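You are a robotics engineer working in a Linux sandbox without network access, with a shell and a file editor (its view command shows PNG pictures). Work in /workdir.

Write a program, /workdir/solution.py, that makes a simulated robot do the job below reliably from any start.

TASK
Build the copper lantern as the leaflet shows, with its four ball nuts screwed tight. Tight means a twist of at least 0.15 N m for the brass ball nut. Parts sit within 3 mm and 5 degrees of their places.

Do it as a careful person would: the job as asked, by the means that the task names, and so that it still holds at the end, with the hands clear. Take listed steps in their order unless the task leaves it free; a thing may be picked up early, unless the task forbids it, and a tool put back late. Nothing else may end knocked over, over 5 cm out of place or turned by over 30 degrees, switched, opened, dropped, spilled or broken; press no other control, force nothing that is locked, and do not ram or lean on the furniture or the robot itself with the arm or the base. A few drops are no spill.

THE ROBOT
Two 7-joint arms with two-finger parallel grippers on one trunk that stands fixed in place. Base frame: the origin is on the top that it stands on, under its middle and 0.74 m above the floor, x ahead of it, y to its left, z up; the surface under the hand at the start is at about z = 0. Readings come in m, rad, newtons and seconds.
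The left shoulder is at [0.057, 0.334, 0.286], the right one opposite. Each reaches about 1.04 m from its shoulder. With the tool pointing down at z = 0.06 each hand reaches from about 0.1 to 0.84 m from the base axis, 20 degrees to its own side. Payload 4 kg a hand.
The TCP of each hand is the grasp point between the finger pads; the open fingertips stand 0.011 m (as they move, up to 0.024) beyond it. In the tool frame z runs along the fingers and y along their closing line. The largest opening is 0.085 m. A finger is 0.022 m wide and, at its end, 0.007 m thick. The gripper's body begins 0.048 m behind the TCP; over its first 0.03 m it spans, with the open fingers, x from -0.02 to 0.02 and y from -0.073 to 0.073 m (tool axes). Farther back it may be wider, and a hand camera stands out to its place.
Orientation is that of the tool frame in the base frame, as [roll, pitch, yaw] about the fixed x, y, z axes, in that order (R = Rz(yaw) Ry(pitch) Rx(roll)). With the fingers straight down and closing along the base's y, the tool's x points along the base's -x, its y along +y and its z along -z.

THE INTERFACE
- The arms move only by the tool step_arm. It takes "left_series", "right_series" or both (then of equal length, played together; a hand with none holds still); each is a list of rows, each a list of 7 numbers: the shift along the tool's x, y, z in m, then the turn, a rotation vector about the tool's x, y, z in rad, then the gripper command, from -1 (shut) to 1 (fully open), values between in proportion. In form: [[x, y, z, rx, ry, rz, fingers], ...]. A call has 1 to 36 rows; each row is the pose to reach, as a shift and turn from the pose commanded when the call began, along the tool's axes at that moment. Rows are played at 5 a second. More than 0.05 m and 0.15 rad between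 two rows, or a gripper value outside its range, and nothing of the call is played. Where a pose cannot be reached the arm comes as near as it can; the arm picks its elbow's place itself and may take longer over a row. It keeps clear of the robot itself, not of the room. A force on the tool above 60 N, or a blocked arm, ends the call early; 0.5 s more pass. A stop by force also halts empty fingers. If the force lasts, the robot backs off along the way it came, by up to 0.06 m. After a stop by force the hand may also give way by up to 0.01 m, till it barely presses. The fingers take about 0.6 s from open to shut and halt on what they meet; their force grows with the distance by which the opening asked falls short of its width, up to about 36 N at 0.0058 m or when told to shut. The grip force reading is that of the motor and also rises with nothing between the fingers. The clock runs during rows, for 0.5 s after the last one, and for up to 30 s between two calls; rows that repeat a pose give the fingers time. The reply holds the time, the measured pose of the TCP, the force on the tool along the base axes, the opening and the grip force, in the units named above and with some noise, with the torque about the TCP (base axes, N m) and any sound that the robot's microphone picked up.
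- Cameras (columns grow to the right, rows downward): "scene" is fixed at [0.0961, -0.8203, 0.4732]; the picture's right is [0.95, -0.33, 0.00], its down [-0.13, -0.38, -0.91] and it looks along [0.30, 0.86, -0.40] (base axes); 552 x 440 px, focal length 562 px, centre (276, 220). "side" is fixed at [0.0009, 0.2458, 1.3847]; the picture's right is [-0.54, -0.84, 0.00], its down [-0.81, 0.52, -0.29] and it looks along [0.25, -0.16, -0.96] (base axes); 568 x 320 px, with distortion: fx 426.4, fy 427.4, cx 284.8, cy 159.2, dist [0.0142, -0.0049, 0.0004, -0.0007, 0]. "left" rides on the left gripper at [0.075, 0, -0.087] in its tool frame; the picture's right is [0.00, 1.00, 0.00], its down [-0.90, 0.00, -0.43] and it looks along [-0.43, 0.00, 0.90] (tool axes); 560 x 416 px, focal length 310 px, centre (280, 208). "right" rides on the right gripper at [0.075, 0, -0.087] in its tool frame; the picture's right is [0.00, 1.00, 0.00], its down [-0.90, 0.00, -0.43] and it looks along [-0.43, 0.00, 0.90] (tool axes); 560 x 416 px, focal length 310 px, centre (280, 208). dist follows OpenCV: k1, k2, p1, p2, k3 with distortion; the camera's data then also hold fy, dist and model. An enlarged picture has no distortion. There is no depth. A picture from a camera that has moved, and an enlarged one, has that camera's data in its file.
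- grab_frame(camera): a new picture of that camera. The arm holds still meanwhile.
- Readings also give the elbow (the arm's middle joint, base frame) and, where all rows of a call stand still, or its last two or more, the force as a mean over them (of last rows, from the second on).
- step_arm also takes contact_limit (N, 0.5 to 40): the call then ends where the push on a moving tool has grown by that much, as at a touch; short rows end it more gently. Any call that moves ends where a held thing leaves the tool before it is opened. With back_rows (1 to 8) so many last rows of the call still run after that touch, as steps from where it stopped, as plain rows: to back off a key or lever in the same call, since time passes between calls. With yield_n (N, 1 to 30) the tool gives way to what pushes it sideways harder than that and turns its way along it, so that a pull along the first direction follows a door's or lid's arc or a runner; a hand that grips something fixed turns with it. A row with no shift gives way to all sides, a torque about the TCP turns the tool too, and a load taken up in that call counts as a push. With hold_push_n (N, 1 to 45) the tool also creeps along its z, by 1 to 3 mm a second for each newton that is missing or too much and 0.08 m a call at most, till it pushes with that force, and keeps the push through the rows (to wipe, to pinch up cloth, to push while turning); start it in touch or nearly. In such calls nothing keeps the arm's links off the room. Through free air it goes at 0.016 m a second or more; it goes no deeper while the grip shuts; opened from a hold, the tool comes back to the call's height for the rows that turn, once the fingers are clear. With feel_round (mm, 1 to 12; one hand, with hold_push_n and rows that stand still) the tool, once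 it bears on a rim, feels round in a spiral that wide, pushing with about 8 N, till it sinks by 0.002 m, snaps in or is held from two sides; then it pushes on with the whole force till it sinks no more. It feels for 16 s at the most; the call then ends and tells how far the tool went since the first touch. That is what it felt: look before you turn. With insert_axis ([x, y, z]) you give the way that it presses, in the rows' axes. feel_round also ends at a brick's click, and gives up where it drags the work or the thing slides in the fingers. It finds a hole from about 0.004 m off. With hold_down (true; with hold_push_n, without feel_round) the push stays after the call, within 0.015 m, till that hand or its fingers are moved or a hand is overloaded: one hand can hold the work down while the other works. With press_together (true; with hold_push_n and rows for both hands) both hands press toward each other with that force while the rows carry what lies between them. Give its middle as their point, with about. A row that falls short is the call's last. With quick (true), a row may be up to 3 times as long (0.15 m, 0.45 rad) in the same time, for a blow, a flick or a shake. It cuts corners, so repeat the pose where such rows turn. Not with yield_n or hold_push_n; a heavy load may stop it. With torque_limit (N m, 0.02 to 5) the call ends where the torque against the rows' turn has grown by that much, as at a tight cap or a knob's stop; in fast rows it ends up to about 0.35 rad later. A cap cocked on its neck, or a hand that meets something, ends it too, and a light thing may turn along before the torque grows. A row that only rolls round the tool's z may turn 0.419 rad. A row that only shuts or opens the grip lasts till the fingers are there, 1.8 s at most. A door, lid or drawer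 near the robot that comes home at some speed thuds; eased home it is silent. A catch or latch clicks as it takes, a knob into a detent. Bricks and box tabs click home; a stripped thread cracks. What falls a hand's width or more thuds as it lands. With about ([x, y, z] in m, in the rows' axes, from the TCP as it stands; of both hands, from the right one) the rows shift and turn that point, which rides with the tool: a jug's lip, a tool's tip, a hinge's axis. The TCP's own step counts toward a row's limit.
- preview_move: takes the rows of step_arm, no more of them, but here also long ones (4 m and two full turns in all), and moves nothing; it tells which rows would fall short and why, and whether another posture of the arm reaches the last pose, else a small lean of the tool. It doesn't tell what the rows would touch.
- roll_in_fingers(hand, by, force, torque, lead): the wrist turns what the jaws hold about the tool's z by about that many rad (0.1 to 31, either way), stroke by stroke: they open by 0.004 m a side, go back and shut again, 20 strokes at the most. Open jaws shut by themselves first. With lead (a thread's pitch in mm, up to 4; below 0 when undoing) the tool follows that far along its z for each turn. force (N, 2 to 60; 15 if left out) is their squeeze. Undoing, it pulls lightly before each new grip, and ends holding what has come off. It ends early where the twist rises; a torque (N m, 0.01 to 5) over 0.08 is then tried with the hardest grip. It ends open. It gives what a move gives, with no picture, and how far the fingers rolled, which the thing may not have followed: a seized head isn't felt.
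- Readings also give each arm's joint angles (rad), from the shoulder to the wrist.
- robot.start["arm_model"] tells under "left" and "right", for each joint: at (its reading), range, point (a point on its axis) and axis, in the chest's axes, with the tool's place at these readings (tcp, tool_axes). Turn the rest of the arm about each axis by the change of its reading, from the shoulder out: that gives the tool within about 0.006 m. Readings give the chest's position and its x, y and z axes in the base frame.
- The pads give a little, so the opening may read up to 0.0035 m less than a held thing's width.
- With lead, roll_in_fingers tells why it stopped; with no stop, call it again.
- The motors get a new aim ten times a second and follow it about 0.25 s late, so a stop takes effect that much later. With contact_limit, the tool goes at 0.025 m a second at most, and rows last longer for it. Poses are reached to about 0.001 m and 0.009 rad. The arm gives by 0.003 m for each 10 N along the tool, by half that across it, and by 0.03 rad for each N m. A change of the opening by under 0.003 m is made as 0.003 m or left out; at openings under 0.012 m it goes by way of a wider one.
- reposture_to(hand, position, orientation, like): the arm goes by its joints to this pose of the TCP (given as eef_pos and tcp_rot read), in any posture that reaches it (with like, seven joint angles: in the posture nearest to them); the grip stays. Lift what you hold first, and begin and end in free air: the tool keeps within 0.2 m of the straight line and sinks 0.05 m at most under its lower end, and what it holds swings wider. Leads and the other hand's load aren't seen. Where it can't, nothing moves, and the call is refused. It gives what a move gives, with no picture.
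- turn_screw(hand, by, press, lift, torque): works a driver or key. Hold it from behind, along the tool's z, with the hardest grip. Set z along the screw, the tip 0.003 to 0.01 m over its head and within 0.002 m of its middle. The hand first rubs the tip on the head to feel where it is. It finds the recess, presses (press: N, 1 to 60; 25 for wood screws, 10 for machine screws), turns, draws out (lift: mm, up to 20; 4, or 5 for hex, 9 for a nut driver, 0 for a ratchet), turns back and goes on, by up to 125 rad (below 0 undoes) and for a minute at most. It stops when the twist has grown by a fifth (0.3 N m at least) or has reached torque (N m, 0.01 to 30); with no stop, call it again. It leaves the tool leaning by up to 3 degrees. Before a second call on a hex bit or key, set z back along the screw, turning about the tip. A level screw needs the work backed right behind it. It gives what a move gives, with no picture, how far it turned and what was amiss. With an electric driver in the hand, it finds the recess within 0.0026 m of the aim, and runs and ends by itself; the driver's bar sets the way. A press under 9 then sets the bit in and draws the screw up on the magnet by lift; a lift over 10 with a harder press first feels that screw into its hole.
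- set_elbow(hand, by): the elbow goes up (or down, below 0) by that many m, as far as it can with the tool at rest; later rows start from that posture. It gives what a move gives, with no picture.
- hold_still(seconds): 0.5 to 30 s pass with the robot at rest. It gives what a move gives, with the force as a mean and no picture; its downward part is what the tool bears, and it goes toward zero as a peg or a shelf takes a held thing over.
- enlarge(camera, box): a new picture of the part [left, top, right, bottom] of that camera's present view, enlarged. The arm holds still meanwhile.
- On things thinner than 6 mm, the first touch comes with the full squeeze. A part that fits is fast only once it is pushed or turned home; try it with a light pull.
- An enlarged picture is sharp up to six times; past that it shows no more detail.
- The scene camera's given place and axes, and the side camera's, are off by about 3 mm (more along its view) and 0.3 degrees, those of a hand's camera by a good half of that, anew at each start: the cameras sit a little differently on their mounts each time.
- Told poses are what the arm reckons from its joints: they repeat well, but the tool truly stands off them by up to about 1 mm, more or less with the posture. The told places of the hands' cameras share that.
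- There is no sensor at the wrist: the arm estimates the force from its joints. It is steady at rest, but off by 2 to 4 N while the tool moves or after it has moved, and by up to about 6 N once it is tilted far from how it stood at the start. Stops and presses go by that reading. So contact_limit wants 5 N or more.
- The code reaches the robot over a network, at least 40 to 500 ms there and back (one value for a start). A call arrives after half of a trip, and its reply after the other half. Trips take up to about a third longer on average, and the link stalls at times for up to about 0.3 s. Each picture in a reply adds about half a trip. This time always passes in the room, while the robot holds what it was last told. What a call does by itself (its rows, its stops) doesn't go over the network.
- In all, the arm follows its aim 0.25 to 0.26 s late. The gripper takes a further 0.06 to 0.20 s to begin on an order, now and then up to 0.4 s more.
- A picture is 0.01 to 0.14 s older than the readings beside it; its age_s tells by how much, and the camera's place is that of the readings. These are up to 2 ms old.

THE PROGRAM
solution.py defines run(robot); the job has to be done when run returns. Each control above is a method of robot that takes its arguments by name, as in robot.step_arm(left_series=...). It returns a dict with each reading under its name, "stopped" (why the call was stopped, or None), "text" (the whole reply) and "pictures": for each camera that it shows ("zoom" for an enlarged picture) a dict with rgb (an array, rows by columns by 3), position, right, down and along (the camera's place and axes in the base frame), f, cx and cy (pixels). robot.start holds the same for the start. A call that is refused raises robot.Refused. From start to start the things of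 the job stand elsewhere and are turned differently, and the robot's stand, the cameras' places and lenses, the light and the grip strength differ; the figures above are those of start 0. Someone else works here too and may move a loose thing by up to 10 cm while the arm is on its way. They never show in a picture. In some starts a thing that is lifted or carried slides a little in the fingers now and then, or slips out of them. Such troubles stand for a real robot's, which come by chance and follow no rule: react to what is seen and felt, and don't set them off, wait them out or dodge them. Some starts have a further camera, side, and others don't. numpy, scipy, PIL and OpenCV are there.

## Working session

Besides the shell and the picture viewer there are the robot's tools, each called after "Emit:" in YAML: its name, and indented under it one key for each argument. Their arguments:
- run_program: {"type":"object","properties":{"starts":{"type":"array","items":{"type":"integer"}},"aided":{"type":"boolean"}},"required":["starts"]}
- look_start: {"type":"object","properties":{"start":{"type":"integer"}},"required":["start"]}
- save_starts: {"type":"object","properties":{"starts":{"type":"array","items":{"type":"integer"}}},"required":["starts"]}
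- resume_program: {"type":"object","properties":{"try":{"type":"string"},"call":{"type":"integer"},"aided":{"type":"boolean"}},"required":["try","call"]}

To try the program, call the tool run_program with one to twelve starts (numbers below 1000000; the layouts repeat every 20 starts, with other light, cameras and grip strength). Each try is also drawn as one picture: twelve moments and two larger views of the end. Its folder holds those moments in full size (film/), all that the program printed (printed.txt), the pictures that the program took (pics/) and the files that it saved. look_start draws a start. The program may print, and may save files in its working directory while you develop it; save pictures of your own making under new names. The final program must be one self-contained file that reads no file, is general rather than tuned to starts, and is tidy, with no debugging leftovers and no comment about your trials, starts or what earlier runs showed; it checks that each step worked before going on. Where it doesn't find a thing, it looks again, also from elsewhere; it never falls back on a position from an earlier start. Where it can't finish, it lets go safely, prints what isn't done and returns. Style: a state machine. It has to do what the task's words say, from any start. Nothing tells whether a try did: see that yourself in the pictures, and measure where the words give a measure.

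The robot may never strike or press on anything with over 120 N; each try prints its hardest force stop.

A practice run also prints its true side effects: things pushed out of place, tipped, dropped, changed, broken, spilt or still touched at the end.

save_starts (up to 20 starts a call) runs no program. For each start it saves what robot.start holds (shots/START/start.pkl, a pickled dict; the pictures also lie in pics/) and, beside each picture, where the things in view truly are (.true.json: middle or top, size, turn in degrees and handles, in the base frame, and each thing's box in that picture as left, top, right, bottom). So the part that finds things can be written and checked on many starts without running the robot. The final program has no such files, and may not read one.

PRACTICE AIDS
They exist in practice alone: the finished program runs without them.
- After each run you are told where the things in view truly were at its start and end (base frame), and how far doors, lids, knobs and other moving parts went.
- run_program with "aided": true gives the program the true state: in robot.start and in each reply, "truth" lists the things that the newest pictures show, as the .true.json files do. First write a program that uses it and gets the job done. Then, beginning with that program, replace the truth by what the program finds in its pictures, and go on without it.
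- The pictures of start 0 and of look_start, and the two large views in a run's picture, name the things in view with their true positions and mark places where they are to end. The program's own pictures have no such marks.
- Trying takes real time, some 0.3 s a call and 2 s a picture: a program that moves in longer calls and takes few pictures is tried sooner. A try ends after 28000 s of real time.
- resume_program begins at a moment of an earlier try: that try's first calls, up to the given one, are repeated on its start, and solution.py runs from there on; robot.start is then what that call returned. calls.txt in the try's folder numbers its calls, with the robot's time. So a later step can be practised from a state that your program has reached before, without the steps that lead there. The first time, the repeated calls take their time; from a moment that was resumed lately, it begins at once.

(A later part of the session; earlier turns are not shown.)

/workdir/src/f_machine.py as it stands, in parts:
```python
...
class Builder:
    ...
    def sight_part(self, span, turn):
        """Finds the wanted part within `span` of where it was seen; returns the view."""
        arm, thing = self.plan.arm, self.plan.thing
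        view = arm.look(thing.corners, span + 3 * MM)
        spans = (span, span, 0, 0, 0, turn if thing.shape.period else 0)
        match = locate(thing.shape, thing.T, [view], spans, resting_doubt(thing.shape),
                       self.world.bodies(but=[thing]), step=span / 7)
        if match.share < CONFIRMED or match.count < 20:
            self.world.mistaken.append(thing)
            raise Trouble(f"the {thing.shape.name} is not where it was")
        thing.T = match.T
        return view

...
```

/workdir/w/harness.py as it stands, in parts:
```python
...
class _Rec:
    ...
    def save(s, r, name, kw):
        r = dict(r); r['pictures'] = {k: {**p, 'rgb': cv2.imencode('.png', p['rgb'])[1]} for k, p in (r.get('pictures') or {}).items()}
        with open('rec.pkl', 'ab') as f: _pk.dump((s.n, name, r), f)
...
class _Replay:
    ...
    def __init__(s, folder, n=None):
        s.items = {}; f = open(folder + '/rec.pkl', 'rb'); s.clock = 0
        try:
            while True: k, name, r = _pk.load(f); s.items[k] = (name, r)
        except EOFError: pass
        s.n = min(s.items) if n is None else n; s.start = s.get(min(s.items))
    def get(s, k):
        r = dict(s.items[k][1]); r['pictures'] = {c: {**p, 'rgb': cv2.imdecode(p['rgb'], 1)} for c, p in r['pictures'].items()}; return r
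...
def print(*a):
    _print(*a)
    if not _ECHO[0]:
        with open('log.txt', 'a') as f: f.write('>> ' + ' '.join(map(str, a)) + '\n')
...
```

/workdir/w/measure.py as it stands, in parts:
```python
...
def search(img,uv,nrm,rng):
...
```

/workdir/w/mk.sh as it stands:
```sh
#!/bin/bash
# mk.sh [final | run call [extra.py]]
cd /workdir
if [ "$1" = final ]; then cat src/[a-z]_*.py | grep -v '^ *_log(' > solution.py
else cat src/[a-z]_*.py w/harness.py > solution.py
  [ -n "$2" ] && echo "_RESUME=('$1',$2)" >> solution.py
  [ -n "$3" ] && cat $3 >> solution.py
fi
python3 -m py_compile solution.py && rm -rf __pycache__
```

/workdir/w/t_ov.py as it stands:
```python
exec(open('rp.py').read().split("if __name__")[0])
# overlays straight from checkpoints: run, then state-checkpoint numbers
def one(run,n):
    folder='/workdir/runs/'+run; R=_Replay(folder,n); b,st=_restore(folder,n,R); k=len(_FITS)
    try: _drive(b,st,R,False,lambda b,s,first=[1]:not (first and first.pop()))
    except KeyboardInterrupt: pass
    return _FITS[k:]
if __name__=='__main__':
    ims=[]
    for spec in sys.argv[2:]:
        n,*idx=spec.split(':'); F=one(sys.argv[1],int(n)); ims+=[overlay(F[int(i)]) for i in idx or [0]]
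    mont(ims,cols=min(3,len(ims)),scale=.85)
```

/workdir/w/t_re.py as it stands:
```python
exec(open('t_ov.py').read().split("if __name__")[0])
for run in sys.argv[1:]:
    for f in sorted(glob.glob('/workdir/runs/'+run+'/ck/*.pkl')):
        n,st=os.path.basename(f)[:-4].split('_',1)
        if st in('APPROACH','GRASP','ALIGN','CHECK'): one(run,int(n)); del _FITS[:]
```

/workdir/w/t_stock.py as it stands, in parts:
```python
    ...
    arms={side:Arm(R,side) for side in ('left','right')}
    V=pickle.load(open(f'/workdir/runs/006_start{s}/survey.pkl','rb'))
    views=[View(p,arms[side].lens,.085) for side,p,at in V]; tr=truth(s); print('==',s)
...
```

```bash
cd /workdir/w; sed -i "1s/.*/exec(open('t_ov.py').read().split(\"\\\\nif __name__\")[0])/" t_re.py; python3 t_re.py 008_start0 009_start0 2>&1 | grep -v "^#" | cut -c1-100 | grep -v lantern | sed 's/locate /l /; s/  */ /g'
```

```text
 #43 l candle holder 0.91/131 d [ 0.04 -0.74 -0.13] [ 0.05 -0.17 -0. ]
 #47 l candle holder 0.97/160 d [-0.02 -0.35 -1.22] [-0.14 -0.6 -0. ]
GRASP: left arm: the arm fell short
 #51 fit candle holder 0.67/119 d [ 2.05 -0.01 -0.04] [ 0.22 48.02 -0. ]
 #51 l candle holder 0.98/112 d [ 2.06 -0.11 -3.51] [2.1 0.03 0. ]
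ALIGN: left arm: the arm fell short
 #65 l candle holder 0.98/128 d [0.49 0.05 0.24] [-0.41 -2.66 -0.02]
 #65 l candle holder 0.98/128 d [0.35 0.05 5.32] [-1.18 -4.37 -0.04]
 off [ 0.53 -0.11 -0.24] 0.002686496151563662
 #69 l tea light 0.99/107 d [ 0.14 -0.31 -0.5 ] [-0.25 -0.75 0. ]
 #73 l tea light 0.96/108 d [-0.51 -0.22 0.62] [ 0.3 1.14 -0. ]
 #78 fit tea light 1.00/68 d [ 0.68 0.43 -0.42] [-2.44 4.37 -0. ]
 #78 l tea light 0.99/73 d [-0.44 0.47 -0.15] [-3.54 23.9 -0. ]
 #98 l tea light 0.99/84 d [-0.1 -1.04 0.03] [ 1.14 -4.63 0.03]
 #98 l tea light 1.00/84 d [-0.27 -1.07 5.2 ] [ 4.85 -10.22 0.08]
 off [-0.21 1.01 -0.03] 0.004771633987380506
 #102 l post 0.99/134 d [-0.16 0.47 -0.11] [-1.37 0.3 0. ]
 #106 l post 0.98/134 d [-0.69 -0.11 0.41] [-0.2 0.17 0. ]
 #111 fit post 0.98/95 d [-0.28 -0.35 0.9 ] [ 3.7 -3.91 0. ]
 #111 l post 0.98/95 d [-0.68 -0.34 -1.05] [ 3.58 1.9 -0. ]
ALIGN: left arm: the arm fell short
 #129 l post 0.98/136 d [ 0.09 0.93 -0.61] [-0.49 5.01 0.01]
 #129 l post 0.99/139 d [-0.89 0.92 3.04] [ -0.56 -10.1 -0.04]
 off [-0.92 0.03 0.62] 0.0050376604357028456
 #133 l post 0.97/158 d [ 0.9 -0.21 -0.2 ] [ 1.01 1.49 -0.01]
 #137 l post 0.98/140 d [0.06 0.06 0.53] [-0.75 -0.49 0.01]
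 #142 fit post 0.96/96 d [-0.4 0.04 0.61] [-1.52 2.1 -0. ]
 #142 l post 0.97/95 d [-0.88 0.01 -1.12] [-1.35 9.47 -0. ]
ALIGN: left arm: the arm fell short
 #161 l post 0.96/107 d [-0.24 -0.28 -0.24] [-0.07 3.91 0. ]
 #161 l post 0.98/140 d [-1.52 -0.29 3.81] [ 0.16 -13.55 -0. ]
 off [-0.21 -0.47 0.24] 0.003915499130302014
 #165 l post 0.98/134 d [-0.7 0.1 -0.12] [-0.62 0.18 -0. ]
 #169 l post 0.98/157 d [-0.06 -0.11 0.52] [0.18 0.16 0. ]
 #174 fit post 0.97/92 d [-0.45 -0.06 0.74] [ 0.25 -6.6 0. ]
 #174 l post 0.95/93 d [-0.91 -0.39 -1.33] [ 3.41 -2.35 0. ]
 #194 l post 0.94/138 d [ 0.31 0.39 -0.64] [-0.66 4.38 0.02]
 #194 l post 0.97/140 d [-0.68 0.36 2.99] [ -0.8 -10.75 -0.09]
 off [-0.33 -0.13 0.64] 0.004425217922654973
 #197 l post 0.99/134 d [ 0.48 -0.77 -0.05] [-0.52 0.09 0. ]
 #201 l post 0.92/158 d [-0.04 0.03 0.22] [ 0.22 0.32 -0. ]
 #206 fit post 0.98/97 d [ 0.99 -0.36 0.5 ] [ 4.24 5.33 -0. ]
 #206 l post 0.98/97 d [ 0.86 -0.36 -2.12] [ 4.16 7.53 -0. ]
 #222 l post 0.98/116 d [-0.07 0.3 -0.59] [-0.84 5.72 0.06]
 #222 l post 0.99/140 d [-1.36 0.3 2.99] [ -1.31 -13.34 -0.13]
 off [-0.01 -0.44 0.59] 0.005777618079278338
 #225 l pane 0.96/114 d [-0.07 0.16 0.12] [-2.25 -0.02 -0.35]
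 #229 l pane 0.98/112 d [-0.95 0.14 0.55] [ -2.78 1.1 -10.36]
 #234 fit pane 1.00/65 d [-1.07 -0.03 0.95] [-1.21 -2.98 -1.14]
 #234 l pane 1.00/65 d [-1.13 -0.03 -1.91] [-1.2 -2.85 -1.17]
 #252 l pane 0.99/90 d [-0.9 0.04 -1.19] [ -1.01 -19.99 -1.37]
 #252 l pane 1.00/70 d [-2.67 -0.03 13.28] [-1.24 -3.75 -1.18]
 off [0.19 0.06 1.17] 0.020030101853200966
 #256 l pane 0.95/112 d [ 0.12 -0.24 -0.33] [-2.08 -0.46 0.28]
 #260 l pane 0.84/100 d [-3.26 0.97 0.07] [ -9.54 0.95 -14.89]
 #265 fit pane 0.98/64 d [0.41 0.18 0.27] [1.85 0.05 3.58]
 #265 l pane 0.98/65 d [ 0.26 0.35 -1.8 ] [-1.55 2.01 3.19]
ALIGN: right arm: the arm fell short
 #225 l pane 0.98/115 d [ 0.68 -0.23 -0.71] [-0.62 -1.18 0.91]
 #229 l pane 0.86/111 d [-3.82 0.15 0.89] [ -2.46 1.62 -10.97]
 #234 fit pane 0.94/65 d [ 0.16 -0.12 0.94] [-0.01 3.23 -0.57]
 #234 l pane 0.94/65 d [ 0.59 -0.1 -5.45] [-0.11 -8.99 -0.65]
ALIGN: left arm: the arm fell short
 #251 l pane 1.00/85 d [-0.44 -0.52 -0.11] [ 3.73 -3.95 -0.02]
 #251 l pane 1.00/82 d [-12.03 0.49 3.78] [ -5.77 -105.32 1.2 ]
 off [-0.27 0.28 0.11] 0.00543133165449361
 #255 l pane 0.93/112 d [ 0.25 0.03 -0.17] [-2.64 -0.25 -0.17]
 #259 l pane 0.81/111 d [-2.75 -0.81 -0.39] [4.46 0.13 7.56]
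 #264 fit pane 0.95/65 d [ 1.18 0.38 -0.74] [-2.03 9.17 3.21]
 #264 l pane 0.97/64 d [ 0.88 0.42 -2.31] [-2.66 -8.8 2.7 ]
ALIGN: right arm: the arm fell short
 #283 l pane 0.99/91 d [-0.32 -1.34 0.78] [ 5.7 11.74 -5.82]
 #283 l pane 0.96/91 d [-3.65 -1.31 7.74] [ 5.68 -12.94 -4.02]
 off [-1.1 0.87 -0.79] 0.0130432904683976
 #287 l pane 0.93/112 d [-0.08 -0.16 -0.96] [ 0.45 -1.04 -2.52]
 #291 l pane 0.97/100 d [ 0.01 0.53 -0.78] [-1.65 -1.23 -3.32]
 #297 fit pane 0.99/67 d [-0.27 -0.06 0.37] [0.29 1.69 0.24]
 #297 l pane 0.99/67 d [-0.29 -0.06 -2.58] [0.28 1.82 0.22]
 #315 l pane 1.00/85 d [ 0.71 -1.59 -0.43] [16.71 -3.82 -2.29]
 #315 l pane 1.00/86 d [ 7.29 -1.54 0.43] [16.14 43.56 -2.71]
 off [-0.79 0.82 0.42] 0.017177107894244363
 #318 l pane 0.96/113 d [-0.23 -0.52 -0.35] [-0.56 -0.55 5.02]
 #322 l pane 0.88/109 d [-3.58 0.23 0.52] [ -3.3 1.15 -10.06]
 #327 fit pane 1.00/66 d [1.87 0.26 0.29] [-2.6 8.15 0.35]
 #327 l pane 1.00/66 d [ 1.93 -0.3 -3.05] [ 3.39 -0.91 0.44]
 #345 l pane 1.00/88 d [ 0.89 -0.55 1.21] [ 1.56 10.91 -0.88]
 #345 l pane 1.00/79 d [-7.03 -0.96 9.33] [ 5.38 -58.84 -2.45]
 off [ 0.5 -0.21 -1.22] 0.011028645063804611
 #348 l top frame 0.92/282 d [-0.5 0.2 -0.39] [ 0.39 -0.25 0.66]
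 #352 l top frame 0.92/159 d [-0.3 0.02 -0.52] [ 0.4 0.9 -0.99]
 #357 fit top frame 0.94/129 d [ 0.59 0.2 -0.53] [5.14 4.12 4.82]
 #357 l top frame 0.94/129 d [ 0.24 0.01 -2.7 ] [-2.8 -1.56 0.2 ]
ALIGN: left arm: the arm fell short
 #372 l top frame 0.97/211 d [0.32 0.53 0.07] [ 3.59 -1. -9.69]
 #372 l top frame 0.96/210 d [0.29 0.51 5.09] [ 4.38 -1.63 -9.56]
 off [-0.49 -0.41 -0.06] 0.0036732035558628227
 #376 l ball nut 0.95/153 d [0.45 0.03 0.22] [-0.09 -0.1 -0. ]
 #380 l ball nut 0.96/142 d [-0.31 -0.06 0.86] [-0.18 0.43 0. ]
 #385 fit ball nut 0.98/96 d [0.25 0.38 0.42] [-1.42 3.51 -0. ]
 #385 l ball nut 0.98/96 d [ 0.11 0.38 -2.41] [-1.42 2.26 -0. ]
ALIGN: right arm: the arm fell short
```

```bash
cd /workdir/w; python3 t_ov.py 009_start0 228 321 326 >/dev/null; python3 -c "
import cv2;a=cv2.imread('a.png');h,w=a.shape[:2];w//=3
cv2.imwrite('a.png',cv2.resize(cv2.hconcat([a[:,k*w+170:k*w+310] for k in range(3)]),None,fx=2.5,fy=2.5,interpolation=2))"
```

```text
(no output)
```

View /workdir/w/a.png

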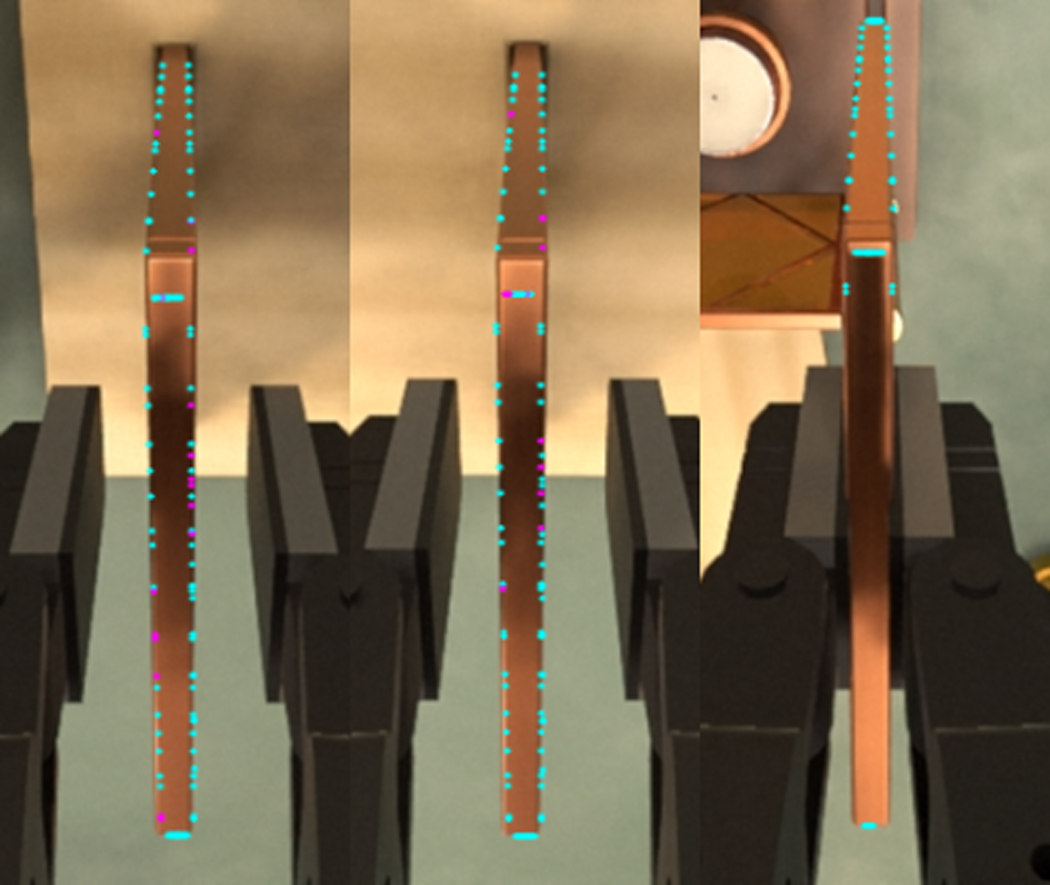

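```bash
cd /workdir; sed -i 's/match = locate(thing.shape, thing.T, \[view\], spans, resting_doubt/match = locate(thing.shape, level(thing.T), [view], spans, resting_doubt/' src/f_machine.py; cd w; python3 t_ov.py 009_start0 228 258 290 321 | grep locate; cd ..; w/mk.sh; df -h /workdir | tail -1; du -sh runs/008_start0
```

```text
  #229 locate pane 0.92/103 d [-2.68 -0.17 -0.57] [-5.04 -0.25 -6.49]
  #259 locate pane 0.85/101 d [-3.82 -0.52 -0.24] [0.36 0.57 4.34]
  #291 locate pane 0.92/106 d [-1.88 -0.13  0.08] [5.35 0.4  3.39]
  #322 locate pane 0.93/103 d [-2.65 -0.47 -0.71] [-2.19 -0.44 -2.65]
/dev/vda        252G  1.7G   80G   3% /
65M	runs/008_start0
```

Emit:
run_program:
  starts: [0,1,2,3,4,5,6,7]
  aided: true

```text
start 0: the program ran to its end; ended at 1437 s after 544 calls; force stops 0; side effects: ln nut1 is still touched; picture: runs/012_start0/film.png
truly, at the start (base frame, m): lantern base middle [0.329, 0.056, 0.073], turned 99.0 degrees; copper candle holder middle [0.145, -0.097, 0.018], turned -161.0 degrees; white tea light middle [0.454, -0.17, 0.01], turned -106.0 degrees; copper post middle [0.315, 0.357, 0.06], turned -74.0 degrees; amber pane middle [0.323, -0.072, 0.061], turned 5.0 degrees; copper post middle [0.329, 0.307, 0.06], turned -74.0 degrees; amber pane middle [0.327, -0.12, 0.061], turned 5.0 degrees; copper post middle [0.344, 0.257, 0.06], turned -74.0 degrees; amber pane middle [0.331, -0.167, 0.061], turned 5.0 degrees; copper post middle [0.359, 0.207, 0.06], turned -74.0 degrees; amber pane middle [0.335, -0.215, 0.061], turned 5.0 degrees; walnut top frame middle [0.483, 0.249, 0.017], turned -92.0 degrees; copper pyramid roof middle [0.362, -0.366, 0.037], turned -163.0 degrees; brass ball nut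 middle [0.173, 0.088, 0.012], turned 20.0 degrees; brass ball nut middle [0.369, 0.425, 0.012], turned -49.0 degrees; brass ball nut middle [0.152, 0.288, 0.012], turned -127.0 degrees
truly, at the end (base frame, m): lantern base middle [0.297, 0.072, 0.093], turned 94.0 degrees; copper candle holder middle [0.288, 0.075, 0.06], turned -174.0 degrees; white tea light middle [0.294, 0.073, 0.077], turned -116.0 degrees; copper post middle [0.251, 0.015, 0.105], turned -84.0 degrees; amber pane middle [0.3, 0.018, 0.083], turned 6.0 degrees; copper post middle [0.351, 0.026, 0.076], turned -85.0 degrees; amber pane middle [0.349, 0.078, 0.074], turned -86.0 degrees; copper post middle [0.244, 0.118, 0.117], turned -85.0 degrees; amber pane middle [0.293, 0.121, 0.095], turned 6.0 degrees; copper post middle [0.344, 0.128, 0.088], turned -86.0 degrees; amber pane middle [0.249, 0.067, 0.103], turned -86.0 degrees; walnut top frame middle [0.313, 0.067, 0.149], turned -86.0 degrees; copper pyramid roof middle [0.362, -0.366, 0.037], turned -163.0 degrees; brass ball nut middle [0.365, 0.122, 0.156], turned -29.0 degrees; brass ball nut middle [0.265, 0.112, 0.185], turned -140.0 degrees; brass ball nut middle [0.152, 0.288, 0.012], turned -127.0 degrees
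CARRY: left arm: stopped in row 8 (left hand): the held thing left the tool; the commanded pose is now the measured one
CHECK: the pane sits 3 mm off its place
CHECK: the pane sits 8 mm off its place
CHECK: the ball nut sits 3 mm off its place
ALIGN: the lantern is not where it was
ALIGN: the ball nut met something on its way down
ALIGN: the ball nut met something on its way down
ALIGN: the ball nut met something on its way down
CARRY: right arm: the arm fell short
ALIGN: the ball nut met something on its way down
Not done: 3 x ball nut
Not done: 1 x roof
GIVE_UP: right arm: the arm fell short

start 1: the program ran to its end; ended at 800 s after 330 calls; force stops 0; side effects: none; picture: runs/012_start1/film.png
truly, at the start (base frame, m): lantern base middle [0.155, -0.127, 0.073], turned 122.0 degrees; copper candle holder middle [0.456, -0.067, 0.018], turned -139.0 degrees; white tea light middle [0.386, -0.597, 0.01], turned -180.0 degrees; copper post middle [0.35, 0.145, 0.06], turned -87.0 degrees; amber pane middle [0.271, -0.29, 0.061], turned 17.0 degrees; copper post middle [0.353, 0.093, 0.06], turned -87.0 degrees; amber pane middle [0.284, -0.336, 0.061], turned 17.0 degrees; copper post middle [0.356, 0.041, 0.06], turned -87.0 degrees; amber pane middle [0.298, -0.382, 0.061], turned 17.0 degrees; copper post middle [0.359, -0.011, 0.06], turned -87.0 degrees; amber pane middle [0.312, -0.428, 0.061], turned 17.0 degrees; walnut top frame middle [0.483, 0.074, 0.017], turned -104.0 degrees; copper pyramid roof middle [0.462, -0.422, 0.037], turned 152.0 degrees; brass ball nut middle [0.319, -0.189, 0.012], turned -15.0 degrees; brass ball nut middle [0.14, 0.189, 0.012], turned -176.0 degrees; brass ball nut middle [0.201, 0.216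, 0.012], turned 40.0 degrees
truly, at the end (base frame, m): lantern base middle [0.155, -0.126, 0.073], turned 126.0 degrees; copper candle holder middle [0.154, -0.127, 0.038], turned -133.0 degrees; white tea light middle [0.155, -0.127, 0.057], turned -174.0 degrees; copper post middle [0.167, -0.053, 0.076], turned -83.0 degrees; amber pane middle [0.271, -0.29, 0.061], turned 17.0 degrees; copper post middle [0.143, -0.199, 0.076], turned -86.0 degrees; amber pane middle [0.284, -0.336, 0.061], turned 17.0 degrees; copper post middle [0.082, -0.114, 0.076], turned -81.0 degrees; amber pane middle [0.298, -0.382, 0.061], turned 17.0 degrees; copper post middle [0.227, -0.138, 0.076], turned -80.0 degrees; amber pane middle [0.288, 0.003, 0.013], turned 119.0 degrees; walnut top frame middle [0.483, 0.074, 0.017], turned -104.0 degrees; copper pyramid roof middle [0.462, -0.422, 0.037], turned 152.0 degrees; brass ball nut middle [0.319, -0.189, 0.012], turned -15.0 degrees; brass ball nut middle [0.14, 0.189, 0.012], turned -176.0 degrees; brass ball nut middle [0.201, 0.216, 0.012], turned 40.0 degrees
INSERT: the pane stopped 12 mm above its seat
INSERT: the pane stopped 11 mm above its seat
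CHECK: the pane sits 6 mm off its place
INSERT: the pane found nothing to stand on
INSERT: the lantern is not where it was
ALIGN: the pane met something on its way down
ALIGN: the pane met something on its way down
Not done: 4 x pane
Not done: 1 x top frame
Not done: 4 x ball nut
Not done: 1 x roof

start 2: the program ran to its end; ended at 1138 s after 478 calls; force stops 0; side effects: none; picture: runs/012_start2/film.png
truly, at the start (base frame, m): lantern base middle [0.379, 0.06, 0.073], turned -91.0 degrees; copper candle holder middle [0.485, -0.175, 0.018], turned 124.0 degrees; white tea light middle [0.291, -0.357, 0.01], turned 109.0 degrees; copper post middle [0.373, 0.392, 0.06], turned -92.0 degrees; amber pane middle [0.212, 0.001, 0.061], turned 4.0 degrees; copper post middle [0.372, 0.34, 0.06], turned -92.0 degrees; amber pane middle [0.216, -0.047, 0.061], turned 4.0 degrees; copper post middle [0.37, 0.288, 0.06], turned -92.0 degrees; amber pane middle [0.219, -0.095, 0.061], turned 4.0 degrees; copper post middle [0.369, 0.236, 0.06], turned -92.0 degrees; amber pane middle [0.223, -0.142, 0.061], turned 4.0 degrees; walnut top frame middle [0.476, 0.268, 0.017], turned -89.0 degrees; copper pyramid roof middle [0.486, -0.374, 0.037], turned -120.0 degrees; brass ball nut middle [0.297, 0.304, 0.022], turned 110.0 degrees; brass ball nut middle [0.493, 0.416, 0.012], turned 169.0 degrees; brass ball nut middle [0.17, 0.331, 0.012], turned 25.0 degrees
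truly, at the end (base frame, m): lantern base middle [0.379, 0.06, 0.073], turned -91.0 degrees; copper candle holder middle [0.378, 0.059, 0.038], turned 123.0 degrees; white tea light middle [0.378, 0.059, 0.057], turned 98.0 degrees; copper post middle [0.327, 0.112, 0.076], turned -92.0 degrees; amber pane middle [0.378, 0.008, 0.069], turned 0.0 degrees; copper post middle [0.43, 0.007, 0.076], turned -92.0 degrees; amber pane middle [0.428, 0.059, 0.069], turned -91.0 degrees; copper post middle [0.431, 0.112, 0.076], turned -92.0 degrees; amber pane middle [0.379, 0.115, 0.069], turned -1.0 degrees; copper post middle [0.326, 0.008, 0.076], turned -92.0 degrees; amber pane middle [0.222, -0.14, 0.061], turned 4.0 degrees; walnut top frame middle [0.476, 0.268, 0.017], turned -89.0 degrees; copper pyramid roof middle [0.486, -0.374, 0.037], turned -120.0 degrees; brass ball nut middle [0.298, 0.305, 0.022], turned 110.0 degrees; brass ball nut middle [0.493, 0.416, 0.012], turned 169.0 degrees; brass ball nut middle [0.17, 0.331, 0.012], turned 25.0 degrees
GRASP: the tea light is not where it was
CHECK: the pane sits 8 mm off its place
CHECK: the lantern is not where it was
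ALIGN: the pane met something on its way down
ALIGN: the pane met something on its way down
ALIGN: the pane met something on its way down
ALIGN: the pane met something on its way down
ALIGN: the pane met something on its way down
ALIGN: the pane met something on its way down
ALIGN: the pane met something on its way down
Not done: 2 x pane
Not done: 1 x top frame
Not done: 4 x ball nut
Not done: 1 x roof

start 3: the program ran to its end; ended at 2154 s after 682 calls; force stops 0; side effects: none; picture: runs/012_start3/film.png
truly, at the start (base frame, m): lantern base middle [0.262, -0.222, 0.073], turned -91.0 degrees; copper candle holder middle [0.423, -0.663, 0.018], turned -8.0 degrees; white tea light middle [0.539, -0.62, 0.01], turned -50.0 degrees; copper post middle [0.294, 0.055, 0.06], turned -97.0 degrees; amber pane middle [0.248, -0.354, 0.061], turned 7.0 degrees; copper post middle [0.287, 0.003, 0.06], turned -97.0 degrees; amber pane middle [0.253, -0.401, 0.061], turned 7.0 degrees; copper post middle [0.281, -0.049, 0.06], turned -97.0 degrees; amber pane middle [0.259, -0.449, 0.061], turned 7.0 degrees; copper post middle [0.274, -0.1, 0.06], turned -97.0 degrees; amber pane middle [0.264, -0.496, 0.061], turned 7.0 degrees; walnut top frame middle [0.41, -0.003, 0.017], turned -96.0 degrees; copper pyramid roof middle [0.428, -0.519, 0.037], turned 157.0 degrees; brass ball nut middle [0.097, -0.254, 0.012], turned 146.0 degrees; brass ball nut middle [0.202, -0.093, 0.022], turned -89.0 degrees; brass ball nut middle [0.155, -0.248, 0.012], turned -90.0 degrees
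truly, at the end (base frame, m): lantern base middle [0.261, -0.223, 0.073], turned -92.0 degrees; copper candle holder middle [0.262, -0.223, 0.038], turned -51.0 degrees; white tea light middle [0.262, -0.224, 0.057], turned -53.0 degrees; copper post middle [0.211, -0.17, 0.076], turned -99.0 degrees; amber pane middle [0.26, -0.275, 0.069], turned -2.0 degrees; copper post middle [0.315, -0.173, 0.076], turned -99.0 degrees; amber pane middle [0.209, -0.221, 0.069], turned 88.0 degrees; copper post middle [0.208, -0.273, 0.076], turned -100.0 degrees; amber pane middle [0.313, -0.225, 0.069], turned 88.0 degrees; copper post middle [0.311, -0.277, 0.076], turned -91.0 degrees; amber pane middle [0.263, -0.171, 0.069], turned -2.0 degrees; walnut top frame middle [0.262, -0.223, 0.131], turned -92.0 degrees; copper pyramid roof middle [0.428, -0.519, 0.037], turned 157.0 degrees; brass ball nut middle [0.211, -0.169, 0.148], turned -9.0 degrees; brass ball nut middle [0.312, -0.277, 0.148], turned 112.0 degrees; brass ball nut middle [0.155, -0.248, 0.012], turned -90.0 degrees
INSERT: the candle holder stopped 6 mm above its seat
ALIGN: the pane met something on its way down
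ALIGN: the pane met something on its way down
ALIGN: the lantern is not where it was
CHOOSE: neither arm can move the ball nut
APPROACH: the ball nut is not where it was
CHOOSE: neither arm can move the ball nut
APPROACH: the ball nut is not where it was
CHOOSE: neither arm can move the ball nut
APPROACH: the ball nut is not where it was
CHOOSE: neither arm can move the ball nut
Not done: 1 x ball nut
Not done: 1 x roof

start 4: the program ran to its end; ended at 2894 s after 642 calls; force stops 0; side effects: none; picture: runs/012_start4/film.png
truly, at the start (base frame, m): lantern base middle [0.345, 0.063, 0.073], turned -95.0 degrees; copper candle holder middle [0.142, -0.056, 0.018], turned -83.0 degrees; white tea light middle [0.473, 0.078, 0.01], turned -158.0 degrees; copper post middle [0.312, 0.397, 0.06], turned -100.0 degrees; amber pane middle [0.379, -0.082, 0.061], turned 0.0 degrees; copper post middle [0.303, 0.345, 0.06], turned -100.0 degrees; amber pane middle [0.379, -0.13, 0.061], turned 0.0 degrees; copper post middle [0.294, 0.294, 0.06], turned -100.0 degrees; amber pane middle [0.379, -0.178, 0.061], turned 0.0 degrees; copper post middle [0.285, 0.243, 0.06], turned -100.0 degrees; amber pane middle [0.379, -0.226, 0.061], turned 0.0 degrees; walnut top frame middle [0.459, 0.243, 0.017], turned -104.0 degrees; copper pyramid roof middle [0.437, -0.352, 0.037], turned -4.0 degrees; brass ball nut middle [0.195, 0.085, 0.012], turned -13.0 degrees; brass ball nut middle [0.436, 0.379, 0.012], turned -58.0 degrees; brass ball nut middle [0.248, -0.113, 0.012], turned 167.0 degrees
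truly, at the end (base frame, m): lantern base middle [0.331, 0.058, 0.073], turned -85.0 degrees; copper candle holder middle [0.332, 0.058, 0.038], turned -79.0 degrees; white tea light middle [0.332, 0.059, 0.057], turned -153.0 degrees; copper post middle [0.284, 0.002, 0.076], turned -92.0 degrees; amber pane middle [0.336, 0.007, 0.069], turned 5.0 degrees; copper post middle [0.388, 0.011, 0.076], turned -94.0 degrees; amber pane middle [0.327, 0.11, 0.069], turned 5.0 degrees; copper post middle [0.276, 0.106, 0.076], turned -94.0 degrees; amber pane middle [0.383, 0.063, 0.069], turned 95.0 degrees; copper post middle [0.378, 0.114, 0.076], turned -95.0 degrees; amber pane middle [0.28, 0.053, 0.069], turned 95.0 degrees; walnut top frame middle [0.332, 0.058, 0.131], turned -85.0 degrees; copper pyramid roof middle [0.437, -0.352, 0.037], turned -4.0 degrees; brass ball nut middle [0.196, 0.086, 0.012], turned -12.0 degrees; brass ball nut middle [0.379, 0.115, 0.148], turned -125.0 degrees; brass ball nut middle [0.284, 0.002, 0.148], turned 130.0 degrees
ALIGN: the lantern is not where it was
GRASP: the ball nut is not where it was
SCREW: the ball nut does not come tight
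SCREW: the ball nut does not come tight
ALIGN: the ball nut met something on its way down
ALIGN: the ball nut met something on its way down
ALIGN: the ball nut met something on its way down
ALIGN: the ball nut met something on its way down
ALIGN: the ball nut met something on its way down
Not done: 3 x ball nut
Not done: 1 x roof

start 5: the program ran to its end; ended at 2285 s after 571 calls; force stops 0; side effects: none; picture: runs/012_start5/film.png
truly, at the start (base frame, m): lantern base middle [0.201, -0.075, 0.073], turned -107.0 degrees; copper candle holder middle [0.369, -0.08, 0.018], turned 73.0 degrees; white tea light middle [0.505, -0.457, 0.01], turned -78.0 degrees; copper post middle [0.367, 0.253, 0.06], turned -102.0 degrees; amber pane middle [0.35, -0.22, 0.061], turned -5.0 degrees; copper post middle [0.357, 0.202, 0.06], turned -102.0 degrees; amber pane middle [0.346, -0.268, 0.061], turned -5.0 degrees; copper post middle [0.346, 0.152, 0.06], turned -102.0 degrees; amber pane middle [0.342, -0.315, 0.061], turned -5.0 degrees; copper post middle [0.335, 0.101, 0.06], turned -102.0 degrees; amber pane middle [0.337, -0.363, 0.061], turned -5.0 degrees; walnut top frame middle [0.483, 0.12, 0.017], turned -92.0 degrees; copper pyramid roof middle [0.481, -0.247, 0.037], turned 170.0 degrees; brass ball nut middle [0.126, 0.192, 0.012], turned 50.0 degrees; brass ball nut middle [0.46, -0.069, 0.012], turned -117.0 degrees; brass ball nut middle [0.522, -0.014, 0.012], turned -84.0 degrees
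truly, at the end (base frame, m): lantern base middle [0.198, -0.075, 0.073], turned -107.0 degrees; copper candle holder middle [0.197, -0.075, 0.038], turned 72.0 degrees; white tea light middle [0.197, -0.076, 0.057], turned -80.0 degrees; copper post middle [0.132, -0.109, 0.076], turned -105.0 degrees; amber pane middle [0.212, -0.029, 0.069], turned -17.0 degrees; copper post middle [0.163, -0.011, 0.076], turned -106.0 degrees; amber pane middle [0.148, -0.06, 0.069], turned 73.0 degrees; copper post middle [0.263, -0.041, 0.076], turned -102.0 degrees; amber pane middle [0.247, -0.091, 0.069], turned 72.0 degrees; copper post middle [0.231, -0.141, 0.076], turned -104.0 degrees; amber pane middle [0.182, -0.125, 0.069], turned -17.0 degrees; walnut top frame middle [0.197, -0.076, 0.131], turned -107.0 degrees; copper pyramid roof middle [0.197, -0.076, 0.165], turned 163.0 degrees; brass ball nut middle [0.133, -0.109, 0.148], turned 9.0 degrees; brass ball nut middle [0.164, -0.01, 0.148], turned -165.0 degrees; brass ball nut middle [0.232, -0.141, 0.148], turned -25.0 degrees
GRASP: the fingers did not take the pane
CHECK: the pane sits 3 mm off its place
GRASP: the roof is not where it was
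The lantern is built.

start 6: the program ran to its end; ended at 919 s after 403 calls; force stops 0; side effects: none; picture: runs/012_start6/film.png
truly, at the start (base frame, m): lantern base middle [0.28, -0.084, 0.073], turned -89.0 degrees; copper candle holder middle [0.154, -0.244, 0.018], turned -122.0 degrees; white tea light middle [0.293, -0.529, 0.01], turned -88.0 degrees; copper post middle [0.21, 0.208, 0.06], turned -83.0 degrees; amber pane middle [0.289, -0.208, 0.061], turned 1.0 degrees; copper post middle [0.216, 0.156, 0.06], turned -83.0 degrees; amber pane middle [0.29, -0.256, 0.061], turned 1.0 degrees; copper post middle [0.223, 0.105, 0.06], turned -83.0 degrees; amber pane middle [0.29, -0.304, 0.061], turned 1.0 degrees; copper post middle [0.229, 0.053, 0.06], turned -83.0 degrees; amber pane middle [0.291, -0.351, 0.061], turned 1.0 degrees; walnut top frame middle [0.402, 0.126, 0.017], turned -92.0 degrees; copper pyramid roof middle [0.43, -0.208, 0.037], turned -116.0 degrees; brass ball nut middle [0.422, -0.055, 0.012], turned 145.0 degrees; brass ball nut middle [0.288, 0.276, 0.012], turned -98.0 degrees; brass ball nut middle [0.124, -0.125, 0.012], turned 114.0 degrees
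truly, at the end (base frame, m): lantern base middle [0.279, -0.084, 0.073], turned -89.0 degrees; copper candle holder middle [0.279, -0.084, 0.038], turned -152.0 degrees; white tea light middle [0.278, -0.085, 0.057], turned -86.0 degrees; copper post middle [0.228, -0.137, 0.076], turned -88.0 degrees; amber pane middle [0.278, -0.032, 0.069], turned 1.0 degrees; copper post middle [0.332, -0.134, 0.076], turned -82.0 degrees; amber pane middle [0.287, -0.255, 0.061], turned 0.0 degrees; copper post middle [0.329, -0.03, 0.076], turned -83.0 degrees; amber pane middle [0.288, -0.3, 0.061], turned 0.0 degrees; copper post middle [0.226, -0.034, 0.076], turned -82.0 degrees; amber pane middle [0.289, -0.348, 0.061], turned 0.0 degrees; walnut top frame middle [0.402, 0.126, 0.017], turned -92.0 degrees; copper pyramid roof middle [0.43, -0.208, 0.037], turned -116.0 degrees; brass ball nut middle [0.422, -0.055, 0.012], turned 145.0 degrees; brass ball nut middle [0.288, 0.276, 0.012], turned -98.0 degrees; brass ball nut middle [0.124, -0.125, 0.012], turned 114.0 degrees
APPROACH: the post is not where it was
INSERT: the pane stopped 11 mm above its seat
INSERT: the pane stopped 11 mm above its seat
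INSERT: the pane stopped 11 mm above its seat
INSERT: the pane stopped 11 mm above its seat
INSERT: the pane stopped 11 mm above its seat
INSERT: the pane stopped 14 mm above its seat
ALIGN: the pane met something on its way down
Not done: 3 x pane
Not done: 1 x top frame
Not done: 4 x ball nut
Not done: 1 x roof

start 7: the program ran to its end; ended at 977 s after 389 calls; force stops 0; side effects: none; picture: runs/012_start7/film.png
truly, at the start (base frame, m): lantern base middle [0.234, 0.025, 0.073], turned 153.0 degrees; copper candle holder middle [0.456, -0.021, 0.018], turned -113.0 degrees; white tea light middle [0.218, -0.126, 0.01], turned -138.0 degrees; copper post middle [0.316, 0.316, 0.06], turned -93.0 degrees; amber pane middle [0.351, -0.129, 0.061], turned -11.0 degrees; copper post middle [0.313, 0.264, 0.06], turned -93.0 degrees; amber pane middle [0.342, -0.176, 0.061], turned -11.0 degrees; copper post middle [0.31, 0.212, 0.06], turned -93.0 degrees; amber pane middle [0.333, -0.223, 0.061], turned -11.0 degrees; copper post middle [0.307, 0.16, 0.06], turned -93.0 degrees; amber pane middle [0.324, -0.27, 0.061], turned -11.0 degrees; walnut top frame middle [0.435, 0.178, 0.017], turned -79.0 degrees; copper pyramid roof middle [0.525, -0.342, 0.037], turned 64.0 degrees; brass ball nut middle [0.426, 0.304, 0.012], turned -79.0 degrees; brass ball nut middle [0.076, 0.069, 0.012], turned -118.0 degrees; brass ball nut middle [0.241, 0.169, 0.022], turned 63.0 degrees
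truly, at the end (base frame, m): lantern base middle [0.234, 0.026, 0.073], turned 154.0 degrees; copper candle holder middle [0.235, 0.027, 0.038], turned -109.0 degrees; white tea light middle [0.235, 0.027, 0.057], turned -133.0 degrees; copper post middle [0.165, 0.003, 0.076], turned -90.0 degrees; amber pane middle [0.257, 0.073, 0.069], turned -26.0 degrees; copper post middle [0.258, -0.042, 0.076], turned -89.0 degrees; amber pane middle [0.211, -0.023, 0.069], turned -26.0 degrees; copper post middle [0.304, 0.051, 0.076], turned -92.0 degrees; amber pane middle [0.332, -0.221, 0.061], turned -11.0 degrees; copper post middle [0.21, 0.097, 0.076], turned -89.0 degrees; amber pane middle [0.323, -0.27, 0.061], turned -11.0 degrees; walnut top frame middle [0.435, 0.178, 0.017], turned -79.0 degrees; copper pyramid roof middle [0.525, -0.342, 0.037], turned 64.0 degrees; brass ball nut middle [0.426, 0.304, 0.012], turned -79.0 degrees; brass ball nut middle [0.076, 0.069, 0.012], turned -118.0 degrees; brass ball nut middle [0.241, 0.169, 0.022], turned 63.0 degrees
CHECK: the pane sits 3 mm off its place
INSERT: the pane stopped 15 mm above its seat
ALIGN: the lantern is not where it was
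ALIGN: the pane met something on its way down
ALIGN: the pane met something on its way down
ALIGN: the pane met something on its way down
ALIGN: the pane met something on its way down
Not done: 3 x pane
Not done: 1 x top frame
Not done: 4 x ball nut
Not done: 1 x roof
```

```bash
cd /workdir/w; cat > lg.py <<'EOF'
"""lg.py run first last: compact log with the truth of moved things"""
import sys,re,pickle,numpy as np
run,a,b=sys.argv[1],int(sys.argv[2]),int(sys.argv[3]); pat=sys.argv[4] if len(sys.argv)>4 else None
tr={}; f=open('/workdir/runs/'+run+'/rec.pkl','rb'); last={}
try:
    while True:
        k,name,r=pickle.load(f)
        if r.get('truth') and r['pictures']: tr[k]=r['truth']
except EOFError: pass
known=[]; news={}
for k in sorted(tr):
    things=tr[k] if isinstance(tr[k],list) else tr[k].get('things',[])
    for t in things:
        c=np.array(t['centre'])*1e3; key=np.r_[c,t.get('tilt',0)]
        if not any(n==t['name'] and np.abs(key-q).max()<1.5 for n,q in known):
            known.append((t['name'],key))
            if k>40: news.setdefault(k,[]).append('%s(%d,%d,%d y%d t%d)'%(t['name'].split()[-1],*np.round(c),t.get('yaw',0),t.get('tilt',0)))
n=0; out=[]
for l in open('/workdir/runs/'+run+'/log.txt'):
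    m=re.match(r'\s*#(\d+)',l)
    if m: n=int(m.group(1))
    if not a<=n<=b: continue
    l=re.sub(r' +',' ',l.rstrip()).replace('[ ','[').replace(' ]',']').replace('locate ','l ').replace('step_arm: stopped in ','').replace('the force on the tool changed by as much as was asked','touch').replace('the twist at the wrist rose to the torque asked for','TORQUE')
    l=re.sub(r'(\d+\.\d)\d(?=[ \]])',r'\1',l) if ' d ' not in l else l.split(' d ')[0]+' '+re.sub(r'(\d+\.\d)\d*',r'\1',l.split(' d ')[1].split('] [')[0])+'] ['+re.sub(r'\.\d*','',l.split('] [')[1])
    if m and n in news and ('l ' in l or 'fit' in l): l+='  TRUE '+' '.join(news.pop(n))
    if pat is None or re.search(pat,l): out.append(l[:260])
print('\n'.join(out))
EOF
python3 - <<'EOF'
import pickle
f=open('/workdir/runs/012_start6/rec.pkl','rb')
for i in range(60):
    k,name,r=pickle.load(f)
    if k==43: print(name,r['truth'])
EOF
python3 lg.py 012_start6 190 403 | head -90
```

```text
enlarge [{'name': 'lantern base', 'centre': [0.28, -0.084, 0.073], 'size': [0.136, 0.136, 0.145], 'yaw': -89.0, 'tilt': 0, 'foot_top_z': [0.0, 0.145]}, {'name': 'copper candle holder', 'centre': [0.154, -0.244, 0.018], 'size': [0.047, 0.047, 0.036], 'yaw': -122.0, 'tilt': 0, 'foot_top_z': [0.0, 0.036]}, {'name': 'white tea light', 'centre': [0.293, -0.529, 0.01], 'size': [0.038, 0.038, 0.019], 'yaw': -88.0, 'tilt': 0, 'foot_top_z': [0.0, 0.019]}, {'name': 'copper post', 'centre': [0.21, 0.208, 0.06], 'size': [0.015, 0.015, 0.1], 'yaw': -83.0, 'tilt': 0, 'foot_top_z': [0.01, 0.11]}, {'name': 'amber pane', 'centre': [0.289, -0.208, 0.061], 'size': [0.084, 0.005, 0.11], 'yaw': 1.0, 'tilt': 0, 'foot_top_z': [0.006, 0.116]}, {'name': 'copper post', 'centre': [0.216, 0.156, 0.06], 'size': [0.015, 0.015, 0.1], 'yaw': -83.0, 'tilt':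 0, 'foot_top_z': [0.01, 0.11]}, {'name': 'amber pane', 'centre': [0.29, -0.256, 0.061], 'size': [0.084, 0.005, 0.11], 'yaw': 1.0, 'tilt': 0, 'foot_top_z': [0.006, 0.116]}, {'name': 'copper post', 'centre': [0.223, 0.105, 0.06], 'size': [0.015, 0.015, 0.1], 'yaw': -83.0, 'tilt': 0, 'foot_top_z': [0.01, 0.11]}, {'name': 'amber pane', 'centre': [0.29, -0.304, 0.061], 'size': [0.084, 0.005, 0.11], 'yaw': 1.0, 'tilt': 0, 'foot_top_z': [0.006, 0.116]}, {'name': 'copper post', 'centre': [0.229, 0.053, 0.06], 'size': [0.015, 0.015, 0.1], 'yaw': -83.0, 'tilt': 0, 'foot_top_z': [0.01, 0.11]}, {'name': 'amber pane', 'centre': [0.291, -0.351, 0.061], 'size': [0.084, 0.005, 0.11], 'yaw': 1.0, 'tilt': 0, 'foot_top_z': [0.006, 0.116]}, {'name': 'walnut top frame', 'centre': [0.402, 0.126, 0.017], 'size': [0.132, 0.132, 0.01], 'yaw': -92.0, 'tilt': 0, 'foot_top_z': [0.012, 0.022]}, {'name': 'copper pyramid roof', 'centre': [0.43, -0.208, 0.037], 'size': [0.078, 0.078, 0.073], 'yaw': -116.0, 'tilt': 0, 'foot_top_z': [0.0, 0.073]}, {'name': 'brass ball nut', 'centre': [0.422, -0.055, 0.012], 'size': [0.026, 0.026, 0.023], 'yaw': 145.0, 'tilt': 0, 'foot_top_z': [0.0, 0.023]}, {'name': 'brass ball nut', 'centre': [0.288, 0.276, 0.012], 'size': [0.026, 0.026, 0.023], 'yaw': -98.0, 'tilt': 0, 'foot_top_z': [0.0, 0.023]}, {'name': 'brass ball nut', 'centre': [0.124, -0.125, 0.012], 'size': [0.026, 0.026, 0.023], 'yaw': 114.0, 'tilt': 0, 'foot_top_z': [0.0, 0.023]}]
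#190 t=449 ALIGN
 #191 fit post 0.99/98 [1.3 -0.6 0.5] [2 3 0]  TRUE post(225,-34,225 y-82 t0)
 #191 l post 0.99/98 [1.3 -0.6 -2.4] [2 3 0]
 #192 l lantern 0.86/620 [0.0 0.2 0.2] [0 -0 -5]
#196 t=457 INSERT
 #198 row 8 (left hand): touch
 touched True at -0.4 mm
 #199 l lantern 0.86/356 [0.2 0.0 0.0] [-1 0 -4]  TRUE post(226,-34,76 y-82 t1)
#199 t=468 RELEASE
#201 t=472 CHECK
 #203 l lantern 0.89/525 [-0.4 -0.4 0.1] [-0 -0 -2]
 #204 l post 0.96/140 [0.7 0.4 -0.2] [2 2 -0]
 #204 l post 0.98/141 [-0.3 0.4 3.7] [2 -12 -0]
 off [0.8 0.0 0.2] 0.0034050633455204506
#204 t=474 CHOOSE
#206 t=482 APPROACH post right cost 0.5 lean 0 [215.2 156.5 9.8]
 #208 l post 0.99/134 [-0.4 -0.2 -0.0] [1 0 -0]
#211 t=499 GRASP
 #212 l post 0.98/134 [-0.2 0.2 -0.2] [1 0 -0]
#214 t=503 CARRY
#216 t=509 ALIGN
 #217 fit post 0.77/95 [-0.1 -0.3 0.0] [4 -11 -0]  TRUE post(332,-134,225 y-81 t0)
 #217 l post 0.99/99 [1.7 -0.0 -2.6] [-2 3 0]
 #218 l lantern 0.90/672 [-0.9 -0.7 0.0] [1 0 2]
#222 t=518 INSERT
 #224 row 7 (right hand): touch
 touched True at 0.1 mm
 #225 l lantern 0.89/364 [-0.2 0.1 -0.3] [1 1 3]  TRUE post(332,-134,76 y-81 t0)
#225 t=528 RELEASE
#227 t=533 CHECK
 #229 l lantern 0.91/575 [0.1 -0.1 0.4] [-0 -0 0]
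 #230 l post 0.96/140 [-0.5 -0.1 -0.4] [1 -9 0]
 #230 l post 0.97/141 [-0.2 -0.1 3.5] [2 -11 0]
 off [-0.0 0.0 0.4] 0.010096561516023141
#230 t=534 CHOOSE
#232 t=540 APPROACH pane left cost 0.5 lean 0 [287.3 -208.1 5.8]
 #234 l pane 0.96/116 [-1.2 0.4 -0.7] [1 -0 -0]
#237 t=557 GRASP
 #238 l pane 0.95/106 [0.2 -0.0 0.3] [-1 0 3]
#240 t=562 CARRY
#242 t=567 ALIGN
 #243 fit pane 0.95/65 [-0.4 -0.6 0.3] [3 1 -3]  TRUE pane(276,-33,230 y2 t0)
 #243 l pane 0.95/65 [-0.4 -0.6 -2.6] [3 2 -3]
 #244 l lantern 0.81/613 [-0.8 0.1 0.2] [0 2 0]
 #251 l lantern 0.77/436 [-0.2 -0.2 -0.2] [-1 0 1]  TRUE pane(277,-32,86 y1 t0)
#252 t=586 INSERT
 #253 row 20 (left hand): touch
 touched True at 0.2 mm
 #254 l lantern 0.79/417 [-0.0 0.3 -0.2] [0 0 0]  TRUE pane(278,-32,69 y1 t0)
#254 t=591 RELEASE
#256 t=596 CHECK
 #258 l lantern 0.79/681 [0.3 0.0 0.1] [1 0 -3]
 #259 l pane 1.00/87 [-1.2 -0.4 -0.4] [2 -4 1]
 #259 l pane 1.00/87 [-0.6 -0.5 4.1] [2 0 1]
 off [1.0 -0.3 0.4] 0.004707495821445164
#259 t=598 CHOOSE
#261 t=604 APPROACH pane right cost 0.5 lean 0 [287.9 -255.5 5.5]
 #263 l pane 0.98/116 [0.1 -0.0 0.1] [1 0 -6]
#266 t=620 GRASP
 #267 l pane 0.97/104 [0.0 0.3 -0.7] [-2 -0 -2]
#269 t=624 CARRY
#271 t=630 ALIGN
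 #272 fit pane 0.89/65 [1.7 -0.0 0.4] [-2 15 -2]  TRUE pane(280,-136,231 y1 t0)
 #272 l pane 0.94/67 [2.2 -0.0 3.7] [-2 8 -1]
 #273 l lantern 0.85/567 [-1.0 0.2 0.1] [-0 1 0]
 #279 l lantern 0.86/357 [-0.0 0.1 -0.0] [0 -0 0]  TRUE pane(278,-136,86 y1 t1)
#281 t=649 INSERT
 #282 row 10 (right hand): touch
 touched True at 11.1 mm
>> INSERT: the pane stopped 11 mm above its seat
#282 t=652 RECOVER
#282 t=652 CARRY
#284 t=656 ALIGN
 #285 fit pane 0.97/65 [0.1 -0.0 -0.0] [0 4 0]  TRUE pane(278,-136,230 y1 t0)
 #285 l pane 0.86/66 [1.9 0.0 8.5] [-0 20 0]
 #286 l lantern 0.85/570 [-0.0 0.0 0.3] [-1 0 -0]
 #292 l lantern 0.84/356 [0.2 -0.0 -0.3] [0 -0 0]
#295 t=677 INSERT
 #296 row 10 (right hand): touch
 touched True at 11.0 mm
>> INSERT: the pane stopped 11 mm above its seat
#296 t=680 RECOVER
#296 t=680 CARRY
#298 t=684 ALIGN
 #299 fit pane 0.98/65 [0.0 -0.0 0.0] [0 1 0]
 #299 l pane 0.98/65 [-0.3 -0.1 -3.4] [2 -21 0]
 #300 l lantern 0.87/565 [0.0 0.1 0.2] [-1 0 -0]
 #305 l lantern 0.86/355 [-0.2 -0.1 -0.3] [1 -0 0]
#308 t=703 INSERT
 #309 row 10 (right hand): touch
```

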